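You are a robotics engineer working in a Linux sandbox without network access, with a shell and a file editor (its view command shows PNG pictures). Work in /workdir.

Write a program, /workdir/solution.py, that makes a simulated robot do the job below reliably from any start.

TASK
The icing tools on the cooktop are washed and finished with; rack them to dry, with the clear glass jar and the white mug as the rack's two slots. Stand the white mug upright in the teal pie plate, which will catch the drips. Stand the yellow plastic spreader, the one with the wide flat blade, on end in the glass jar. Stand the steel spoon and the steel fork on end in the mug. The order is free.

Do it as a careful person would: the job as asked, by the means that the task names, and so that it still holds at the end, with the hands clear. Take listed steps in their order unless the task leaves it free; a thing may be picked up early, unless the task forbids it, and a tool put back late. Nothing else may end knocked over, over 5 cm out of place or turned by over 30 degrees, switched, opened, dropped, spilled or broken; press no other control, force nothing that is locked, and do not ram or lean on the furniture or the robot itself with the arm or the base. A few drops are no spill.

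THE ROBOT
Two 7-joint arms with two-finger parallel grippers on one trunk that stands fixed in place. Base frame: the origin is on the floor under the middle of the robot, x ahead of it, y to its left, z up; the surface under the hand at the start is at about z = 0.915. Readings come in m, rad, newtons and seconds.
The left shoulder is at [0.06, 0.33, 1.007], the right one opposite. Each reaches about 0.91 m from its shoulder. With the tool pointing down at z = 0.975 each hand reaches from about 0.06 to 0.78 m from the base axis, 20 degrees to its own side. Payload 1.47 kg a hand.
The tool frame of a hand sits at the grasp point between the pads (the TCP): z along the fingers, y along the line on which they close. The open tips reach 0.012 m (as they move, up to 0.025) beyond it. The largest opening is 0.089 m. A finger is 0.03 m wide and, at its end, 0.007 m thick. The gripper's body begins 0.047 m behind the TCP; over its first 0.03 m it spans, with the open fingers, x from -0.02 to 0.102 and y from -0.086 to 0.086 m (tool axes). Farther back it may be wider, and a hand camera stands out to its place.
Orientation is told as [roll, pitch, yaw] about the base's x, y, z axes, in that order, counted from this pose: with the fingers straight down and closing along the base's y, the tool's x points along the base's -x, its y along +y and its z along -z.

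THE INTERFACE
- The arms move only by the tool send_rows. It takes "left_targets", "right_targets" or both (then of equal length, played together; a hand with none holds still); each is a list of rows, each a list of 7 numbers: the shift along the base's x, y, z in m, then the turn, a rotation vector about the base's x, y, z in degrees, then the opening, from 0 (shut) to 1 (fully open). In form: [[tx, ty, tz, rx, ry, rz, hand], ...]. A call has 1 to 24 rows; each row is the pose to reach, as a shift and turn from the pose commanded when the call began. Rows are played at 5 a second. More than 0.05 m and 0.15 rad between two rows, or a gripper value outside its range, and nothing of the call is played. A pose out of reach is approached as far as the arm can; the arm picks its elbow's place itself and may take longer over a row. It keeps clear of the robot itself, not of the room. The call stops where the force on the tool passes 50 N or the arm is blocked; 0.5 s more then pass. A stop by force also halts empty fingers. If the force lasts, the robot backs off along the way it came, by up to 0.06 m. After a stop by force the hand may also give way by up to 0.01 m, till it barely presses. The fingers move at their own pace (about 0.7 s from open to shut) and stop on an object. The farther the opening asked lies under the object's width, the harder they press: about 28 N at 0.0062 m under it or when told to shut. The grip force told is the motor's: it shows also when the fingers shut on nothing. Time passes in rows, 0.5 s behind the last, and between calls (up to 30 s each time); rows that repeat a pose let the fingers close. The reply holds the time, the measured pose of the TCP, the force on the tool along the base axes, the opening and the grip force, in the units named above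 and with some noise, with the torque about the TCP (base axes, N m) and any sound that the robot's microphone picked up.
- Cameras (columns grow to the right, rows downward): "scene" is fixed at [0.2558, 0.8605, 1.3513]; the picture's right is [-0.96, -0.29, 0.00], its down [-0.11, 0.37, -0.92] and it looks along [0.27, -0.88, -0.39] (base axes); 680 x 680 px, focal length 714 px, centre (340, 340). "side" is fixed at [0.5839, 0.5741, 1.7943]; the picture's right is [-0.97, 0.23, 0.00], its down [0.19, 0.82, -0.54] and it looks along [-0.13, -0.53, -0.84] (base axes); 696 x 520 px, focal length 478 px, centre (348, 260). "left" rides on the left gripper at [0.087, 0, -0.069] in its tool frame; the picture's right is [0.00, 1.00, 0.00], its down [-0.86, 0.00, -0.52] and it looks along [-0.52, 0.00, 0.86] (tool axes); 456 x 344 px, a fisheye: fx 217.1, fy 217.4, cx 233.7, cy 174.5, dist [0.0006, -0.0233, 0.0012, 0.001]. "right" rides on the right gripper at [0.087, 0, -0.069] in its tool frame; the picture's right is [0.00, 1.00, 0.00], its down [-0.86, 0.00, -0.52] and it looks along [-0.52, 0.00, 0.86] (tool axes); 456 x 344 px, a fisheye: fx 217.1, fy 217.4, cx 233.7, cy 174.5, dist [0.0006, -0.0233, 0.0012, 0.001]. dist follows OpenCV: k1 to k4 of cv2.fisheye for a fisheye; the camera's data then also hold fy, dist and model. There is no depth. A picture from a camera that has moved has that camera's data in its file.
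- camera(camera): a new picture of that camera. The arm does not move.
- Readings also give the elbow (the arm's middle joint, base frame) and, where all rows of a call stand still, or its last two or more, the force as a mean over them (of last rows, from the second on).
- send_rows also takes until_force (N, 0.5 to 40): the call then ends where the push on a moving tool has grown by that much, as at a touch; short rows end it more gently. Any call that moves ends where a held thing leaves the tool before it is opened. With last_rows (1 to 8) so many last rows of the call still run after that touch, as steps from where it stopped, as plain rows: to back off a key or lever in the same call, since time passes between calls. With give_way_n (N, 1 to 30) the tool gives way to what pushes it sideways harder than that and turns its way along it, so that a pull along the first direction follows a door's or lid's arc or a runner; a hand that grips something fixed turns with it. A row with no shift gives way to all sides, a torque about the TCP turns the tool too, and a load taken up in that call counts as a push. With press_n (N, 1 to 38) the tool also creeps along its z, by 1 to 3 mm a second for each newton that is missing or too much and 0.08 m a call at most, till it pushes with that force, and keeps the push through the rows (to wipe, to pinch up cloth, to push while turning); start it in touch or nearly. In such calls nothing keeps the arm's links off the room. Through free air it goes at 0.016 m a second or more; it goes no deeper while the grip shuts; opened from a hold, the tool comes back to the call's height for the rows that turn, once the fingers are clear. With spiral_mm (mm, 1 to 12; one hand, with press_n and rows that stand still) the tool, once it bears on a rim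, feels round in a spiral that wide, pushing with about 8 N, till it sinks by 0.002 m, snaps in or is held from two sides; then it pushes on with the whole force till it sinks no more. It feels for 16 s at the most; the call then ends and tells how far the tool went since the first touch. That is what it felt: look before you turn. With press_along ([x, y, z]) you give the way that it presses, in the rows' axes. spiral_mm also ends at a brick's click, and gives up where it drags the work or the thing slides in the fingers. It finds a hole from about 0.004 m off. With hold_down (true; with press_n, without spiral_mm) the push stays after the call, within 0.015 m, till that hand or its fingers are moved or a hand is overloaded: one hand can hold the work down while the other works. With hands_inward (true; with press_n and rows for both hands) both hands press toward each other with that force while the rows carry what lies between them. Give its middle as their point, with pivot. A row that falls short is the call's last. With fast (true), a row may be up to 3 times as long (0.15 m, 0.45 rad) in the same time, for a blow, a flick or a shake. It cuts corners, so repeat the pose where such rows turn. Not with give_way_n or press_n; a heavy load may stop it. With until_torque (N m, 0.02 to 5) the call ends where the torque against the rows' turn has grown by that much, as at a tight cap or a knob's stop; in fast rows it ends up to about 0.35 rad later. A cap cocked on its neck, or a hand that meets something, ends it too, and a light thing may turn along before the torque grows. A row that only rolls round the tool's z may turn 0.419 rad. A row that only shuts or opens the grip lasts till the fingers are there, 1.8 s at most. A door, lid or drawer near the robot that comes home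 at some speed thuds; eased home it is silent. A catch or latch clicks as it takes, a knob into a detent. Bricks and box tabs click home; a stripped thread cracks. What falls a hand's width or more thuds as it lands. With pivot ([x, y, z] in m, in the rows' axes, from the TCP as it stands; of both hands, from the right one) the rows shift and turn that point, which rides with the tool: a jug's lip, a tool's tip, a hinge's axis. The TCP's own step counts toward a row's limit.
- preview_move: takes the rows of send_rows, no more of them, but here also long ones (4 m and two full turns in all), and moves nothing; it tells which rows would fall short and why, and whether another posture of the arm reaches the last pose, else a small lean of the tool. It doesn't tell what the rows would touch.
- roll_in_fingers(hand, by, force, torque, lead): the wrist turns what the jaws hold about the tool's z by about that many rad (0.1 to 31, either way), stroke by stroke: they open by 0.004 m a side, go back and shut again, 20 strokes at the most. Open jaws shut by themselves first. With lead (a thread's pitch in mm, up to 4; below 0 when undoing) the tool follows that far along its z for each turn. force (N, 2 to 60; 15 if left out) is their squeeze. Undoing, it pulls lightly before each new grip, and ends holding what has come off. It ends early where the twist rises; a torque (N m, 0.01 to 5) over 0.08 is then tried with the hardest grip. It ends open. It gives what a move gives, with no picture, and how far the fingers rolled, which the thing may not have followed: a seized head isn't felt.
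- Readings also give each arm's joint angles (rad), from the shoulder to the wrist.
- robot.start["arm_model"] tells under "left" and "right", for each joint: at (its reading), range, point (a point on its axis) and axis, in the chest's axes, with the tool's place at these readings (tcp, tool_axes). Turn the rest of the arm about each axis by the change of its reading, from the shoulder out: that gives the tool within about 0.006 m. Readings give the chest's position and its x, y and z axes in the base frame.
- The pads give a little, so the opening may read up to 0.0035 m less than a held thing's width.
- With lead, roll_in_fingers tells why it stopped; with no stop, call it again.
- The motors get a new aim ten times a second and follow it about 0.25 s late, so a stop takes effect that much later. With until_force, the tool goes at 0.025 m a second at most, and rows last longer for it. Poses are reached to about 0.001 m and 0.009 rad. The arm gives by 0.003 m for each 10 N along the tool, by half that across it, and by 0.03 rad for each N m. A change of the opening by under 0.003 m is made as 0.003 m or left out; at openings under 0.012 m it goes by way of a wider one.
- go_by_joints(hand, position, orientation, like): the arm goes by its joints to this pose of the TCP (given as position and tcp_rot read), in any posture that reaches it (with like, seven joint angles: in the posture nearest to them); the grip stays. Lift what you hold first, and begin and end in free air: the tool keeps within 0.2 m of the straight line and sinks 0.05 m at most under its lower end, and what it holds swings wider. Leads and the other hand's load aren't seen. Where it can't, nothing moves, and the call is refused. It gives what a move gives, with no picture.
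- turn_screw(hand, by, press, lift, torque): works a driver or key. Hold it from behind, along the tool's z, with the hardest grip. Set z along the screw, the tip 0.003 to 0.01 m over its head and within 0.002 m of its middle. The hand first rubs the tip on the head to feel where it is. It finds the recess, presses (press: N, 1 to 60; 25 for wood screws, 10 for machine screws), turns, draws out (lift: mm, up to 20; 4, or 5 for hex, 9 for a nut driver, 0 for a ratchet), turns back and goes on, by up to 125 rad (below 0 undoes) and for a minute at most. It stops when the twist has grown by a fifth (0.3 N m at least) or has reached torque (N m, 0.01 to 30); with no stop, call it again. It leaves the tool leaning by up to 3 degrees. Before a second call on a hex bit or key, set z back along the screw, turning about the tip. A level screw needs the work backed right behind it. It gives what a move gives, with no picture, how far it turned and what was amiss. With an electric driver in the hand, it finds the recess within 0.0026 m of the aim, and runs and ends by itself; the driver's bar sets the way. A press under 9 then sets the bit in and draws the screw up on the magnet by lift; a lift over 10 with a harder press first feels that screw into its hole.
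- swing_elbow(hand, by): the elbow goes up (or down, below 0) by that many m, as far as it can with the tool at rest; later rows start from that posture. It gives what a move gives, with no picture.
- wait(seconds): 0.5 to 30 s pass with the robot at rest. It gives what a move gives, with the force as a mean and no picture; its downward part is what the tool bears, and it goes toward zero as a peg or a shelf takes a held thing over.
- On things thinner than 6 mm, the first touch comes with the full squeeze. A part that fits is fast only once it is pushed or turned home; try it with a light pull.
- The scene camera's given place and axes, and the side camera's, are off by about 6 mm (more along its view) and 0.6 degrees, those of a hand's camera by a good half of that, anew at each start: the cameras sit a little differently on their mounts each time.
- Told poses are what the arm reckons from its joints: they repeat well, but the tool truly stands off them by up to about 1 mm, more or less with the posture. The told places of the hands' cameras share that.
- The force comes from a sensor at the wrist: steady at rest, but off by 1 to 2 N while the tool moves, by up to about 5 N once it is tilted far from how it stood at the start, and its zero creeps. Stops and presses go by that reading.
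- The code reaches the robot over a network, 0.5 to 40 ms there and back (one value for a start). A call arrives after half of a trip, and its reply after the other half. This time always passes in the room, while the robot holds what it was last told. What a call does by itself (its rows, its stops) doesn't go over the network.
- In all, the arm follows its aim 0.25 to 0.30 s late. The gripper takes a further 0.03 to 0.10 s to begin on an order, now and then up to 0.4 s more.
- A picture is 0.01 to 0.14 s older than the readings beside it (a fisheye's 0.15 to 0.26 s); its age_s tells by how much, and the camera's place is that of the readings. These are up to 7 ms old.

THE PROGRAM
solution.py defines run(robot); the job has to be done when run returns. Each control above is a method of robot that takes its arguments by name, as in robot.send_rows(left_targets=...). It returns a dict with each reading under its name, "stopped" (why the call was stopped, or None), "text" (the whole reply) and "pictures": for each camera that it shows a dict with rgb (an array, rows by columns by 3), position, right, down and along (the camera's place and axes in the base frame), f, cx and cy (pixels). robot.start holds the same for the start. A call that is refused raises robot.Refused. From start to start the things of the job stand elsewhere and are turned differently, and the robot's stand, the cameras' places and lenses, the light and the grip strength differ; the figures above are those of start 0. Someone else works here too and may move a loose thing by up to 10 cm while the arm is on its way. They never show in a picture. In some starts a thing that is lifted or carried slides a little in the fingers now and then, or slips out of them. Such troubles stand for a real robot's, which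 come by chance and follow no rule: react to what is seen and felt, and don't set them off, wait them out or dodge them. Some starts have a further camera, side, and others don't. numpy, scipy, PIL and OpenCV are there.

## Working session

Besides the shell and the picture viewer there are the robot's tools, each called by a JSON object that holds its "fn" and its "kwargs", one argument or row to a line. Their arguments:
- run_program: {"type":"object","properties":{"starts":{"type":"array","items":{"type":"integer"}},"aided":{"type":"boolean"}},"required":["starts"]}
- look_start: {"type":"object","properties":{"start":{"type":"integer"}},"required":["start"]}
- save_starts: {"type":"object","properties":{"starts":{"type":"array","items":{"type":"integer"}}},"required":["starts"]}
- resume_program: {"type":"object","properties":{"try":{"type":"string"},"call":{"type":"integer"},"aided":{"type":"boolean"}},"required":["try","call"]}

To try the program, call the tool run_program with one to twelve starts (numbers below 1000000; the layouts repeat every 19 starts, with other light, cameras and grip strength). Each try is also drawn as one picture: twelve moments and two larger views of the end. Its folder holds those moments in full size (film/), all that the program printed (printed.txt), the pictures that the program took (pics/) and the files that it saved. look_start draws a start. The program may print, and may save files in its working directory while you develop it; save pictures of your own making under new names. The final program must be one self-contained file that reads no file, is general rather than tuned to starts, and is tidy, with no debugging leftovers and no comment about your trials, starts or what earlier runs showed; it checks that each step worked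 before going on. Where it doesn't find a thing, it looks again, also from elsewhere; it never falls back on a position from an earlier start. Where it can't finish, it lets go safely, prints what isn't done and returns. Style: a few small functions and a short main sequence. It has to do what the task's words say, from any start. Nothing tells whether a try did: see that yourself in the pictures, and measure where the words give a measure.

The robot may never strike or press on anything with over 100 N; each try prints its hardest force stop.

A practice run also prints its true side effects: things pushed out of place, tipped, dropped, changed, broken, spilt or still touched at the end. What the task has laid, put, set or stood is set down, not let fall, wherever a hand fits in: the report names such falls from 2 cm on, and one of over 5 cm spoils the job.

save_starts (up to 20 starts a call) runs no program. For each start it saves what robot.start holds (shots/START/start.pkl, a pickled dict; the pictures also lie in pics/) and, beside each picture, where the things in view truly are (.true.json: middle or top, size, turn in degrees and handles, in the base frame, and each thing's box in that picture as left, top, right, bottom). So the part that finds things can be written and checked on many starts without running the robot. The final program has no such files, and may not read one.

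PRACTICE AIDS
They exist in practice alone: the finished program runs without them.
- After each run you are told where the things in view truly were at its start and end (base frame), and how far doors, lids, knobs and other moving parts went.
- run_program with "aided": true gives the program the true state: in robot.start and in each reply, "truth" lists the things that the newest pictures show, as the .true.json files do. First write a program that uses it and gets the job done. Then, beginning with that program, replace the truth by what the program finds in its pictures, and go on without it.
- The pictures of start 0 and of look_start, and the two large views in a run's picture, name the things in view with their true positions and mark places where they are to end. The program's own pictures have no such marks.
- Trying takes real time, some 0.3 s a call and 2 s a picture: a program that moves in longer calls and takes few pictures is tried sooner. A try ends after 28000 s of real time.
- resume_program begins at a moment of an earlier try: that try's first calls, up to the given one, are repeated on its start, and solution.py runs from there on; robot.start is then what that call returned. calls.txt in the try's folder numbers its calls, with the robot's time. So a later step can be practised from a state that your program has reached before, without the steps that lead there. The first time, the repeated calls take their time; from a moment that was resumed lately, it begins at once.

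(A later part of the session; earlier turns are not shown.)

```bash
cd /workdir && ls && wc -l src/* && cat src/a_kin.py src/b_move.py
```

```text
carve.py
data.py
dev.py
fake.py
fk.sh
geo.py
jar_data.pkl
jar_data.py
jar_map.py
kin.py
lg.py
mk.sh
mug_map.py
o1.txt
o2.txt
old
ov.py
pics
runs
sheet.py
shots
sol_dev_v1.py
solution.py
src
start0
t.py
t1.py
t2.py
t3.py
t_cook.py
t_cook2.py
t_find.py
t_jar.py
t_sep.py
t_sw.py
truths.py
views_jar.pkl
views_mug.pkl
viz
  127 src/a_kin.py
  322 src/b_move.py
  120 src/c_see.py
  164 src/d_match.py
  238 src/e_eyes.py
  304 src/f_job.py
   72 src/z_log.py
 1347 total
import functools

import cv2
import numpy as np
from scipy import ndimage
from scipy.optimize import least_squares, minimize
from scipy.spatial.transform import Rotation

# ---------------------------------------------------------------- the arms

UP = np.array([0.0, 0.0, 1.0])
TOOL_DOWN = np.diag([-1.0, 1.0, -1.0])
SHOULDER = {"left": np.array([0.06, 0.33, 1.007]), "right": np.array([0.06, -0.33, 1.007])}
MIRROR = {"left": -1.0, "right": 1.0}
# From each joint to the next, and from the last one to the TCP, with all joints at zero.
LINKS = np.array([[0, 0, 0], [0, 0, 0], [0.0525, 0, 0.293], [-0.0775, 0, 0.3425],
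                  [0, 0, 0], [-0.076, 0, 0.097], [0, 0, 0.1498]])
JOINT_LOW = np.array([-3.05, -2.02, -3.05, -0.05, -3.05, -1.65, -3.05])
JOINT_HIGH = np.array([3.05, 2.05, 3.05, 3.15, 3.05, 3.10, 3.05])
STRAIGHT = 0.4  # the elbow's angle at full stretch
# Balls that cover the links: joint, place from that joint (y outward), radius.
ARM_BALLS = np.array([
    [1, 0, 0, 0, .09], [2, 0, 0, .11, .07], [2, 0, 0, .2, .055], [3, 0, -.025, 0, .068],
    [3, 0, .092, 0, .068], [3, -.042, .085, .047, .055], [3, -.077, .07, .092, .055],
    [3, -.077, 0, .117, .055], [3, -.077, 0, .187, .05], [4, 0, .045, -.105, .045],
    [4, 0, .065, -.055, .042], [4, 0, .05, 0, .068], [5, 0, -.02, 0, .055],
    [5, -.076, 0, 0, .054], [5, -.076, 0, .065, .048]])
# Balls that cover the gripper, its camera and, last, the fingers: place in the tool frame, radius, and
# how far each moves along y with the opening.
HAND_BALLS = np.array(
    [[0, 0, -.155, .046, 0], [-.04, 0, -.098, .031, 0], [.092, 0, -.074, .022, 0], [.06, 0, -.103, .018, 0]]
    + [[0, s * y, z, radius, s * spread] for y, z, radius, spread in
       ((.018, -.115, .04, 0), (.022, -.075, .032, 0), (.04, -.052, .02, .3), (.01, -.02, .016, .5), (.004, .008, .015, .5))
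       for s in (1, -1)])
OWN_BALLS = len(ARM_BALLS) + len(HAND_BALLS)


def unit(v):
    return v / np.linalg.norm(v, axis=-1, keepdims=True)


def heading(angle):
    return np.stack([np.cos(angle), np.sin(angle), np.zeros_like(angle)], -1)


def apply(rot, v):
    return np.einsum("...ij,...j->...i", rot, v)


def mesh(*axes):
    """Every combination of the values, as one array for each axis."""
    return [a.ravel() for a in np.meshgrid(*axes, indexing="ij")]


def turned(yaw):
    return Rotation.from_rotvec(np.multiply.outer(yaw, UP)).as_matrix()


def tool_axes(yaw, tilt, roll=0.0):
    """Tool axes that lean toward the heading yaw, with the camera on the side away from it."""
    angles = np.stack(np.broadcast_arrays(yaw, roll, -tilt), -1)
    return Rotation.from_euler("ZXY", angles).as_matrix() @ TOOL_DOWN


class Pose:
    """One place with its axes, or many of them."""

    def __init__(self, pos, rot=np.eye(3)):
        self.pos, self.rot = np.asarray(pos, float), rot

    def __matmul__(self, other):
        return Pose(self.pos + apply(self.rot, other.pos), self.rot @ other.rot)

    def __getitem__(self, index):
        return Pose(self.pos[index], self.rot[index])

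    def __add__(self, shift):
        return Pose(self.pos + shift, self.rot)

    def inverse(self):
        back = self.rot.swapaxes(-1, -2)
        return Pose(-apply(back, self.pos), back)

    def carry(self, points):
        """Where points (m, 3) of this frame are."""
        return self.pos[..., None, :] + points @ self.rot.swapaxes(-1, -2)

    def near(self, other, distance, angle):
        return (np.linalg.norm(self.pos - other.pos) < distance
                and Rotation.from_matrix(self.rot @ other.rot.T).magnitude() < angle)


def chain(side, q):
    """Axes and places of the seven joints and of the tool, for postures q (n, 7)."""
    rot, place = np.tile(np.eye(3), (len(q), 1, 1)), np.tile(SHOULDER[side], (len(q), 1))
    rots, places = [], []
    for j in range(7):
        a, b = (2, 0) if j % 2 else (0, 1)
        angle = q[:, j, None] * (1 if j % 2 else MIRROR[side])
        c, s, old, rot = np.cos(angle), np.sin(angle), rot, rot.copy()
        rot[..., a], rot[..., b] = c * old[..., a] + s * old[..., b], c * old[..., b] - s * old[..., a]
        rots.append(rot)
        places.append(place)
        place = place + rot @ LINKS[j]
    return np.stack(rots + [rot * [-1, -1, 1]], 1), np.stack(places + [place], 1)


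def tool_pose(side, q):
    rots, places = chain(side, q)
    return Pose(places[:, 7], rots[:, 7])


def solve_joints(side, goal, q, steps=40):
    """Postures nearest to q that reach the tool poses, and whether each does."""
    for _ in range(steps):
        rots, places = chain(side, q)
        turn = Rotation.from_matrix(goal.rot @ rots[:, 7].swapaxes(1, 2)).as_rotvec()
        error = np.concatenate([goal.pos - places[:, 7], 0.3 * turn], 1)
        axes = np.stack([rots[:, j, :, 1] if j % 2 else MIRROR[side] * rots[:, j, :, 2] for j in range(7)], 1)
        jac = np.concatenate([np.cross(axes, places[:, 7:] - places[:, :7]), 0.3 * axes], 2)
        step = (jac @ np.linalg.solve(jac.swapaxes(1, 2) @ jac + 2e-4 * np.eye(6), error[..., None]))[..., 0]
        q = q + step / np.maximum(1, np.abs(step).max(1, keepdims=True) / 0.4)
        q[:, ::2] = (q[:, ::2] + np.pi) % (2 * np.pi) - np.pi
    inside = ((q > JOINT_LOW + 0.08) & (q < JOINT_HIGH - 0.08)).all(1) & (q[:, 3] > STRAIGHT + 0.1)
    wrist = places[:, 4] - places[:, 0]
    regular = (wrist[:, 0] > 0.05) & (np.hypot(wrist[:, 0], wrist[:, 1]) > 0.13)  # well ahead of the first axis
    return q, inside & regular & (np.linalg.norm(error, axis=1) < 5e-4)


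# ---------------------------------------------------------------- the room

TOP = 0.915


def block(low, high, pad=0.0):
    """An obstacle: middle, half sizes, radius of its upright edges, padding all round."""
    low, high = np.array(low, float), np.array(high, float)
    return [*(low + high) / 2, *(high - low) / 2, 0.0, pad]


def column(xy, radius, bottom, top):
    return [xy[0], xy[1], (bottom + top) / 2, 0, 0, (top - bottom) / 2, radius, 0.0]


def ball_shapes(middles, radii):
    return np.c_[middles, np.zeros((len(middles), 4)), radii]


# The fixed things around the cooktop, from the axis of the mixer's bowl.
COOKTOP = np.array([[-.305, -.24], [.27, .515]])
KITCHEN = np.array([
    block([-.31, -.24, 0], [.37, .52, TOP]),            # range
    block([-.39, -.24, 0], [0, .52, .87]),              # oven handle
    block([.27, -.24, 0], [.40, .52, 1.18]),            # backguard and knobs
    block([.37, -1, 0], [1, 1, 3]),                     # wall
    block([-.05, .61, 0], [1, 1, 3]),                   # pillar
    block([-.505, -1.2, 0], [.4, -.395, 2]),            # fridge
    block([-.556, -.43, 0], [-.5, -.397, 2]),           # fridge handles
    [.055, 0, .93, .075, 0, .017, .09, 0],              # mixer foot
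    column([0, 0], .085, TOP, 1.0),                     # mixer bowl
    column([0, 0], .104, 1.0, 1.11),
    column([.17, 0], .045, TOP, 1.2),                   # mixer post
    block([-.025, 0, 1.258], [.15, 0, 1.258], .07),     # mixer head
    block([-.09, -.01, 1.25], [0, .01, 1.27], .018),
    block([.095, 0, 1.25], [.115, .08, 1.27], .012),    # speed dial
    column([0, 0], .035, 1.1, 1.2)])                    # whisk
ROBOT_STAND = np.array([column([-.1, 0], .04, 0, 3), block([-.2, -.5, 0], [.2, .5, .75])])

# A thing's x runs toward its handle, blade or head, and its z is zero on what it rests on.
# Columns that cover the vessels: place along x, radius, height.
COLUMNS = {"mug": [(0, .04, .097), (.055, .02, .09)], "plate": [(0, .092, .03)], "jar": [(0, .035, .136)]}
# Balls that cover what is carried.
SHAFT = [[x, 0, .007, .008] for x in np.linspace(-.088, .03, 8)]
BALLS = {
    "mug": np.array([[0, 0, .03, .046], [0, 0, .07, .046], [.055, 0, .05, .025]]),
    "spreader": np.array([[x, 0, .008, .015] for x in (-.078, -.056, -.034, -.012, .012)]
                         + [[x, s * y, .003, .014] for x, y in ((.035, .01), (.058, .018), (.08, .028))
                            for s in (1, -1)] + [[.08, 0, .003, .014]]),
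    "spoon": np.array(SHAFT + [[.05, 0, .008, .016], [.074, 0, .008, .02]]),
    "fork": np.array(SHAFT + [[x, 0, .008, .014] for x in (.045, .065, .085)])}
# The ends that the tools are stood on.
FOOT = {"spreader": np.array([-.09, 0, .008]), "spoon": np.array([.094, 0, .014]), "fork": np.array([.0975, 0, .018])}


def gaps(balls, radii, shapes):
    """The least gap between any ball and any shape, for each set of balls (n, m, 3)."""
    shapes = np.reshape(shapes, (-1, 8)).astype(np.float32)
    x, y, z = np.moveaxis(balls, -1, 0).astype(np.float32, order="C")
    least = np.full(x.shape, np.inf, np.float32)
    for mx, my, mz, hx, hy, hz, radius, pad in shapes:
        if hx or hy or hz:
            flat = np.sqrt(np.maximum(np.abs(x - mx) - hx, 0) ** 2 + np.maximum(np.abs(y - my) - hy, 0) ** 2) - radius
            high = np.abs(z - mz) - hz
            gap = np.sqrt(np.maximum(flat, 0) ** 2 + np.maximum(high, 0) ** 2) + np.minimum(np.maximum(flat, high), 0)
        else:
            gap = np.sqrt((x - mx) ** 2 + (y - my) ** 2 + (z - mz) ** 2)
        np.minimum(least, gap - pad, out=least)
    return (least - radii).min(1, initial=np.inf)


class Room:
    """Where the kitchen and the loose things are."""

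    def __init__(self):
        self.origin, self.fixed, self.shapes, self.poses = None, None, {}, {}
        self.doubtful = {*COLUMNS, *BALLS}  # the things that have to be searched for

    def set_origin(self, xy):
        self.origin = np.array([*xy, 0.0])
        kitchen = KITCHEN + np.r_[self.origin, np.zeros(5)]
        self.fixed, self.shapes["top"] = np.vstack([kitchen[1:], ROBOT_STAND]), kitchen[:1]

    def put(self, name, pose):
        self.poses[name] = pose
        self.doubtful.discard(name)
        if name in COLUMNS:
            self.shapes[name] = np.array([column(pose.pos + x * pose.rot[:, 0], radius, TOP, pose.pos[2] + height)
                                          for x, radius, height in COLUMNS[name]])
        else:
            self.shapes[name] = ball_shapes(pose.carry(BALLS[name][:, :3]), BALLS[name][:, 3])

    def forget(self, name):
        del self.poses[name], self.shapes[name]

    def lose(self, name, last_pose):
        self.poses[name] = last_pose
        self.doubtful.add(name)

    def only(self, names):
        return [shape for name in names for shape in self.shapes.get(name, [])]

    def without(self, names):
        return [*self.fixed, *self.only(set(self.shapes) - set(names))]

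    def raised_top(self, height):
        return self.shapes["top"] + [0, 0, height, 0, 0, 0, 0, 0]


# ---------------------------------------------------------------- moving

FULL_WIDTH = 0.089
EMPTY_GAP = 0.0012


class Trouble(Exception):
    """A step did not work as planned."""


class Arm:
    """One arm: its commanded pose, what it holds, and moves that keep it off the room."""

    def __init__(self, robot, side, room):
        self.robot, self.side, self.room = robot, side, room
        self.other, self.width = None, FULL_WIDTH
        self.held, self.hold = None, Pose([0, 0, 0])  # the thing in the fingers and its pose in the tool frame
        self.retreat = None  # where a straight approach began
        self.rng, self.variety = np.random.default_rng(0), 0.0  # variety: how much chance has a say in a choice
        self.read(robot.start)

    def read(self, reply, aim=None):
        self.q = np.array(reply[self.side + "_joint angles"])
        self.gap = reply[self.side + "_finger_gap"]
        self.force = np.array(reply[self.side + "_contact_force"])
        self.at = Pose(reply[self.side + "_position"],
                       Rotation.from_euler("xyz", reply[self.side + "_tcp_rot"]).as_matrix() @ TOOL_DOWN)
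        self.aim = self.at if aim is None or reply["stopped"] else aim
        if self.held and self.gap < EMPTY_GAP:
            lost, self.held = self.held, None
            self.room.lose(lost, self.at @ self.hold)
            raise Trouble(f"the {lost} slipped out")

    def balls(self, q, width=None):
        """Places (n, m, 3) and radii of the balls that cover arm, hand and load."""
        rots, places = chain(self.side, q)
        joints = ARM_BALLS[:, 0].astype(int)
        links = places[:, joints] + apply(rots[:, joints], ARM_BALLS[:, 1:4] * [1, -MIRROR[self.side], 1])
        width = np.reshape(self.gap if width is None else width, (-1, 1, 1))
        tool, load = Pose(places[:, 7], rots[:, 7]), BALLS.get(self.held, np.zeros((0, 4)))
        hand = tool.carry(HAND_BALLS[:, :3] + width * HAND_BALLS[:, 4:] * [0, 1, 0])
        balls = np.concatenate([links, hand, (tool @ self.hold).carry(load[:, :3])], 1)
        return balls, np.concatenate([ARM_BALLS[:, 4], HAND_BALLS[:, 3], load[:, 3]])

    def shapes(self, pad=0.0):
        """The arm and then its load, as obstacles."""
        balls, radii = self.balls(self.q[None])
        return ball_shapes(balls[0], radii + pad)

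    def clearance(self, q, width=None, skip=(), extra=()):
        """How far the postures keep from everything; fingers and load may touch the things in skip."""
        balls, radii = self.balls(q, width)
        body = OWN_BALLS - 4
        shoulder = ball_shapes(SHOULDER[self.side] - np.outer([0, .1], UP), [.07, .07])
        other = [] if "other arm" in skip else self.other.shapes(0.015)
        return np.minimum.reduce([gaps(balls, radii, [*self.room.without(skip), *other, *extra]),
                                  gaps(balls[:, 9:], radii[9:], shoulder),
                                  gaps(balls[:, :body], radii[:body], self.room.only(skip))])

    def postures(self, goals, tries=6):
        """Postures that reach the tool poses, and which pose each is for."""
        which = np.repeat(np.arange(len(goals.pos)), tries)
        toward = goals.pos[which] - SHOULDER[self.side]
        swivel = self.rng.normal(0, 0.6, len(which))
        seeds = np.tile([0, 0.3, 0, 1.4, 0, 1.2, 0], (len(which), 1)).astype(float)
        seeds[:, 0] = MIRROR[self.side] * np.arctan2(toward[:, 1], toward[:, 0]) - swivel
        seeds[:, 2] = swivel
        seeds[:, 4:] += self.rng.normal(0, [0.8, 0.3, 2.0], (len(which), 3))
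        seeds[::tries] = self.q
        q, ok = solve_joints(self.side, goals[which], seeds, 25)
        return q[ok], which[ok]

    def slide(self, q, shift, **how):
        """Where straight moves from the postures q end, and their least clearance on the way."""
        start, least = tool_pose(self.side, q), self.clearance(q, **how)
        steps = int(np.ceil(np.abs(shift).max() / 0.03))
        for step in range(steps):
            q, ok = solve_joints(self.side, start + shift * (step + 1) / steps, q, 5)
            least = np.where(ok, np.minimum(least, self.clearance(q, **how)), -1)
        return q, least

    @staticmethod
    def strain(q, clearance=1.0):
        """The cost of postures: a twisted or stretched arm, joints near their ends, little room."""
        cramped = (0.3 - np.minimum(q - JOINT_LOW, JOINT_HIGH - q)).clip(0).sum(1) + (0.8 - q[:, 3]).clip(0)
        tight = 85 * np.maximum(0.015 - clearance, 0) + 15 * np.maximum(0.04 - clearance, 0)
        return 0.5 * (np.abs(q[:, 2]) - 0.7).clip(0) + 2 * cramped + tight

    def effort(self, q, clearance=1.0):
        return 0.3 * self.length(q, self.q) + self.strain(q, clearance)

    def ease(self, rests, grips, back, **how):
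        """For each grip, the least strain of bringing the thing to any of the poses in which it may rest."""
        grip, rest = mesh(np.arange(len(grips.pos)), np.arange(len(rests.pos)))
        q, which = self.postures(rests[rest] @ grips[grip], 3)
        least = np.full(len(grips.pos), np.inf)
        if len(q):
            q, clearance = self.slide(q, back, **how)
            np.minimum.at(least, grip[which], self.strain(q, clearance - 0.01))
        return least

    @staticmethod
    def length(a, b):
        return np.linalg.norm((a - b) * [1.2, 1.5, 1, 1.2, 0.7, 0.7, 0.5], axis=-1)

    def clear_between(self, a, b, free):
        """Whether the straight ways by joints from postures a to b (n, 7) are free all along."""
        clear = np.ones(len(a), bool)
        steps = int(self.length(a, b).max(initial=0) / 0.05) + 2
        for part in np.array_split(self.rng.permutation(np.linspace(0, 1, steps)), 6):
            if clear.any() and len(part):
                q = (a[clear, None] + (b - a)[clear, None] * part[:, None]).reshape(-1, 7)
                clear[clear] = free(q).reshape(-1, len(part)).all(1)
        return clear

    def branch(self, ways, toward, reach, free):
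        """Some free ways, each a random step longer than one of those given."""
        count = 100
        parents = [ways[k] for k in self.rng.integers(0, len(ways), count)]
        tips = np.array([way[-1] for way in parents])
        seeds = tips + self.rng.random((count, 1)) ** 4 * (toward - tips) + self.rng.normal(0, reach, (count, 7))
        shifts = reach * self.rng.normal([-0.4, 0, 0.4], 0.7, (count, 3))
        q, ok = solve_joints(self.side, tool_pose(self.side, seeds) + shifts, seeds, 8)
        ok[ok] = self.clear_between(tips[ok], q[ok], free)
        return [way + [tip] for way, tip, good in zip(parents, q, ok) if good]

    def route(self, goal):
        """Postures that lead from here to the goal without dipping, and with any load over the cooktop."""
        ends = np.array([self.q, goal])
        height = gaps(*self.balls(ends), self.room.shapes["top"]).min()
        floor = self.room.raised_top(np.clip(height - 0.035, 0, 0.135))
        tight = self.clearance(ends, extra=floor) - 0.002
        front = min(*tool_pose(self.side, ends).pos[:, 0], self.room.origin[0] - 0.24) - 0.03 if self.held else 0

        def free(q):
            margin = (tight + 0.04 * np.linalg.norm(q[:, None] - ends, axis=2)).min(1).clip(None, 0.02)
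            return (self.clearance(q, extra=floor) >= margin) & (tool_pose(self.side, q).pos[:, 0] > front)

        def tips_and_costs(ways):
            tips = np.array([way[-1] for way in ways])
            spent = [(self.length(np.array(way[1:] + way[-1:]), np.array(way)) + 0.3).sum() for way in ways]
            return tips, spent + 3 * tool_pose(self.side, tips).pos[:, 2]

        out, back = [[self.q]], [[goal]]
        for reach in (0.06, 0.08, 0.1, 0.12, 0.15, 0.2):
            (a, cost_a), (b, cost_b) = tips_and_costs(out), tips_and_costs(back)
            i, j = mesh(np.arange(len(a)), np.arange(len(b)))
            order = np.argsort(cost_a[i] + self.length(a[i], b[j]) + cost_b[j])
            tried = order[np.unique(np.geomspace(1, len(order), 300).astype(int)) - 1]
            good = tried[self.clear_between(a[i[tried]], b[j[tried]], free)]
            if len(good):
                return out[i[good[0]]][1:] + back[j[good[0]]][::-1]
            out += self.branch(out, goal, reach, free)
            back += self.branch(back, self.q, reach, free)
        return None

    def go(self, way):
        """Travel by joints through the postures, in pieces short enough to keep to that way."""
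        self.retreat = None
        for corner in way:
            pieces = int(np.ceil((np.abs(corner - self.q) * [1, 1.3, 1, 1.3, 1, 1, 0.4]).max() - 0.02))
            for q in np.linspace(self.q, corner, pieces + 1)[1:]:
                self.step(q)

    def step(self, q, halvings=2):
        aim = tool_pose(self.side, q[None])[0]
        angles = Rotation.from_matrix(aim.rot @ TOOL_DOWN).as_euler("xyz")
        try:
            reply = self.robot.go_by_joints(hand=self.side, position=aim.pos.tolist(),
                                            orientation=angles.tolist(), like=q.tolist())
        except self.robot.Refused as refusal:
            if not halvings:
                raise Trouble(f"the {self.side} arm refuses a move: {refusal}")
            for part in ((self.q + q) / 2, q):
                self.step(part, halvings - 1)
            return
        self.read(reply, aim)
        if reply["stopped"] or np.abs(self.q - q).max() > 0.6:
            raise Trouble(reply["stopped"] or f"the {self.side} arm took another posture")

    def hover(self, goals, back, cost, width=None, **how):
        """Stand off by back from the best of the tool poses, so that a straight move reaches it; tells which."""
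        q, which = self.postures(goals)
        if len(q):
            width = np.broadcast_to(self.gap if width is None else width, cost.shape)[which]
            q, least = self.slide(q, np.broadcast_to(back, goals.pos.shape)[which], width=width, **how)
            total = cost[which] + self.effort(q, least) + self.variety * self.rng.random(len(cost))[which]
            for i in [i for i in np.argsort(total) if least[i] > 0.003 and total[i] < np.inf][:3]:
                way = self.route(q[i])
                if way:
                    note("hover", self.side, "clear %.3f cost %.2f total %.2f" % (least[i], cost[which[i]], total[i]), q[i].round(2), len(way))
                    self.go(way)
                    self.retreat = self.aim
                    return which[i]
        raise Trouble(f"the {self.side} arm finds no clear way")

    def line(self, aim, step=0.02, hold=0, **stops):
        """Move straight; tells whether a touch or a stop ended the move."""
        shift, turn = aim.pos - self.aim.pos, Rotation.from_matrix(aim.rot @ self.aim.rot.T).as_rotvec()
        count = int(min(24 - hold, max(np.linalg.norm(shift) / step, np.linalg.norm(turn) / 0.1) + 1))
        shares = np.minimum(np.arange(1, count + hold + 1) / count, 1)
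        rows = [[*(s * shift), *np.degrees(s * turn), self.width / FULL_WIDTH] for s in shares]
        reply = self.robot.send_rows(**{self.side + "_targets": rows}, **stops)
        self.read(reply, aim)
        return bool(reply["stopped"])

    def fingers(self, width):
        """Open or shut the fingers; opening lets go."""
        if width != self.width:
            self.width, self.held = width, None
            self.line(self.aim, hold=2)
```

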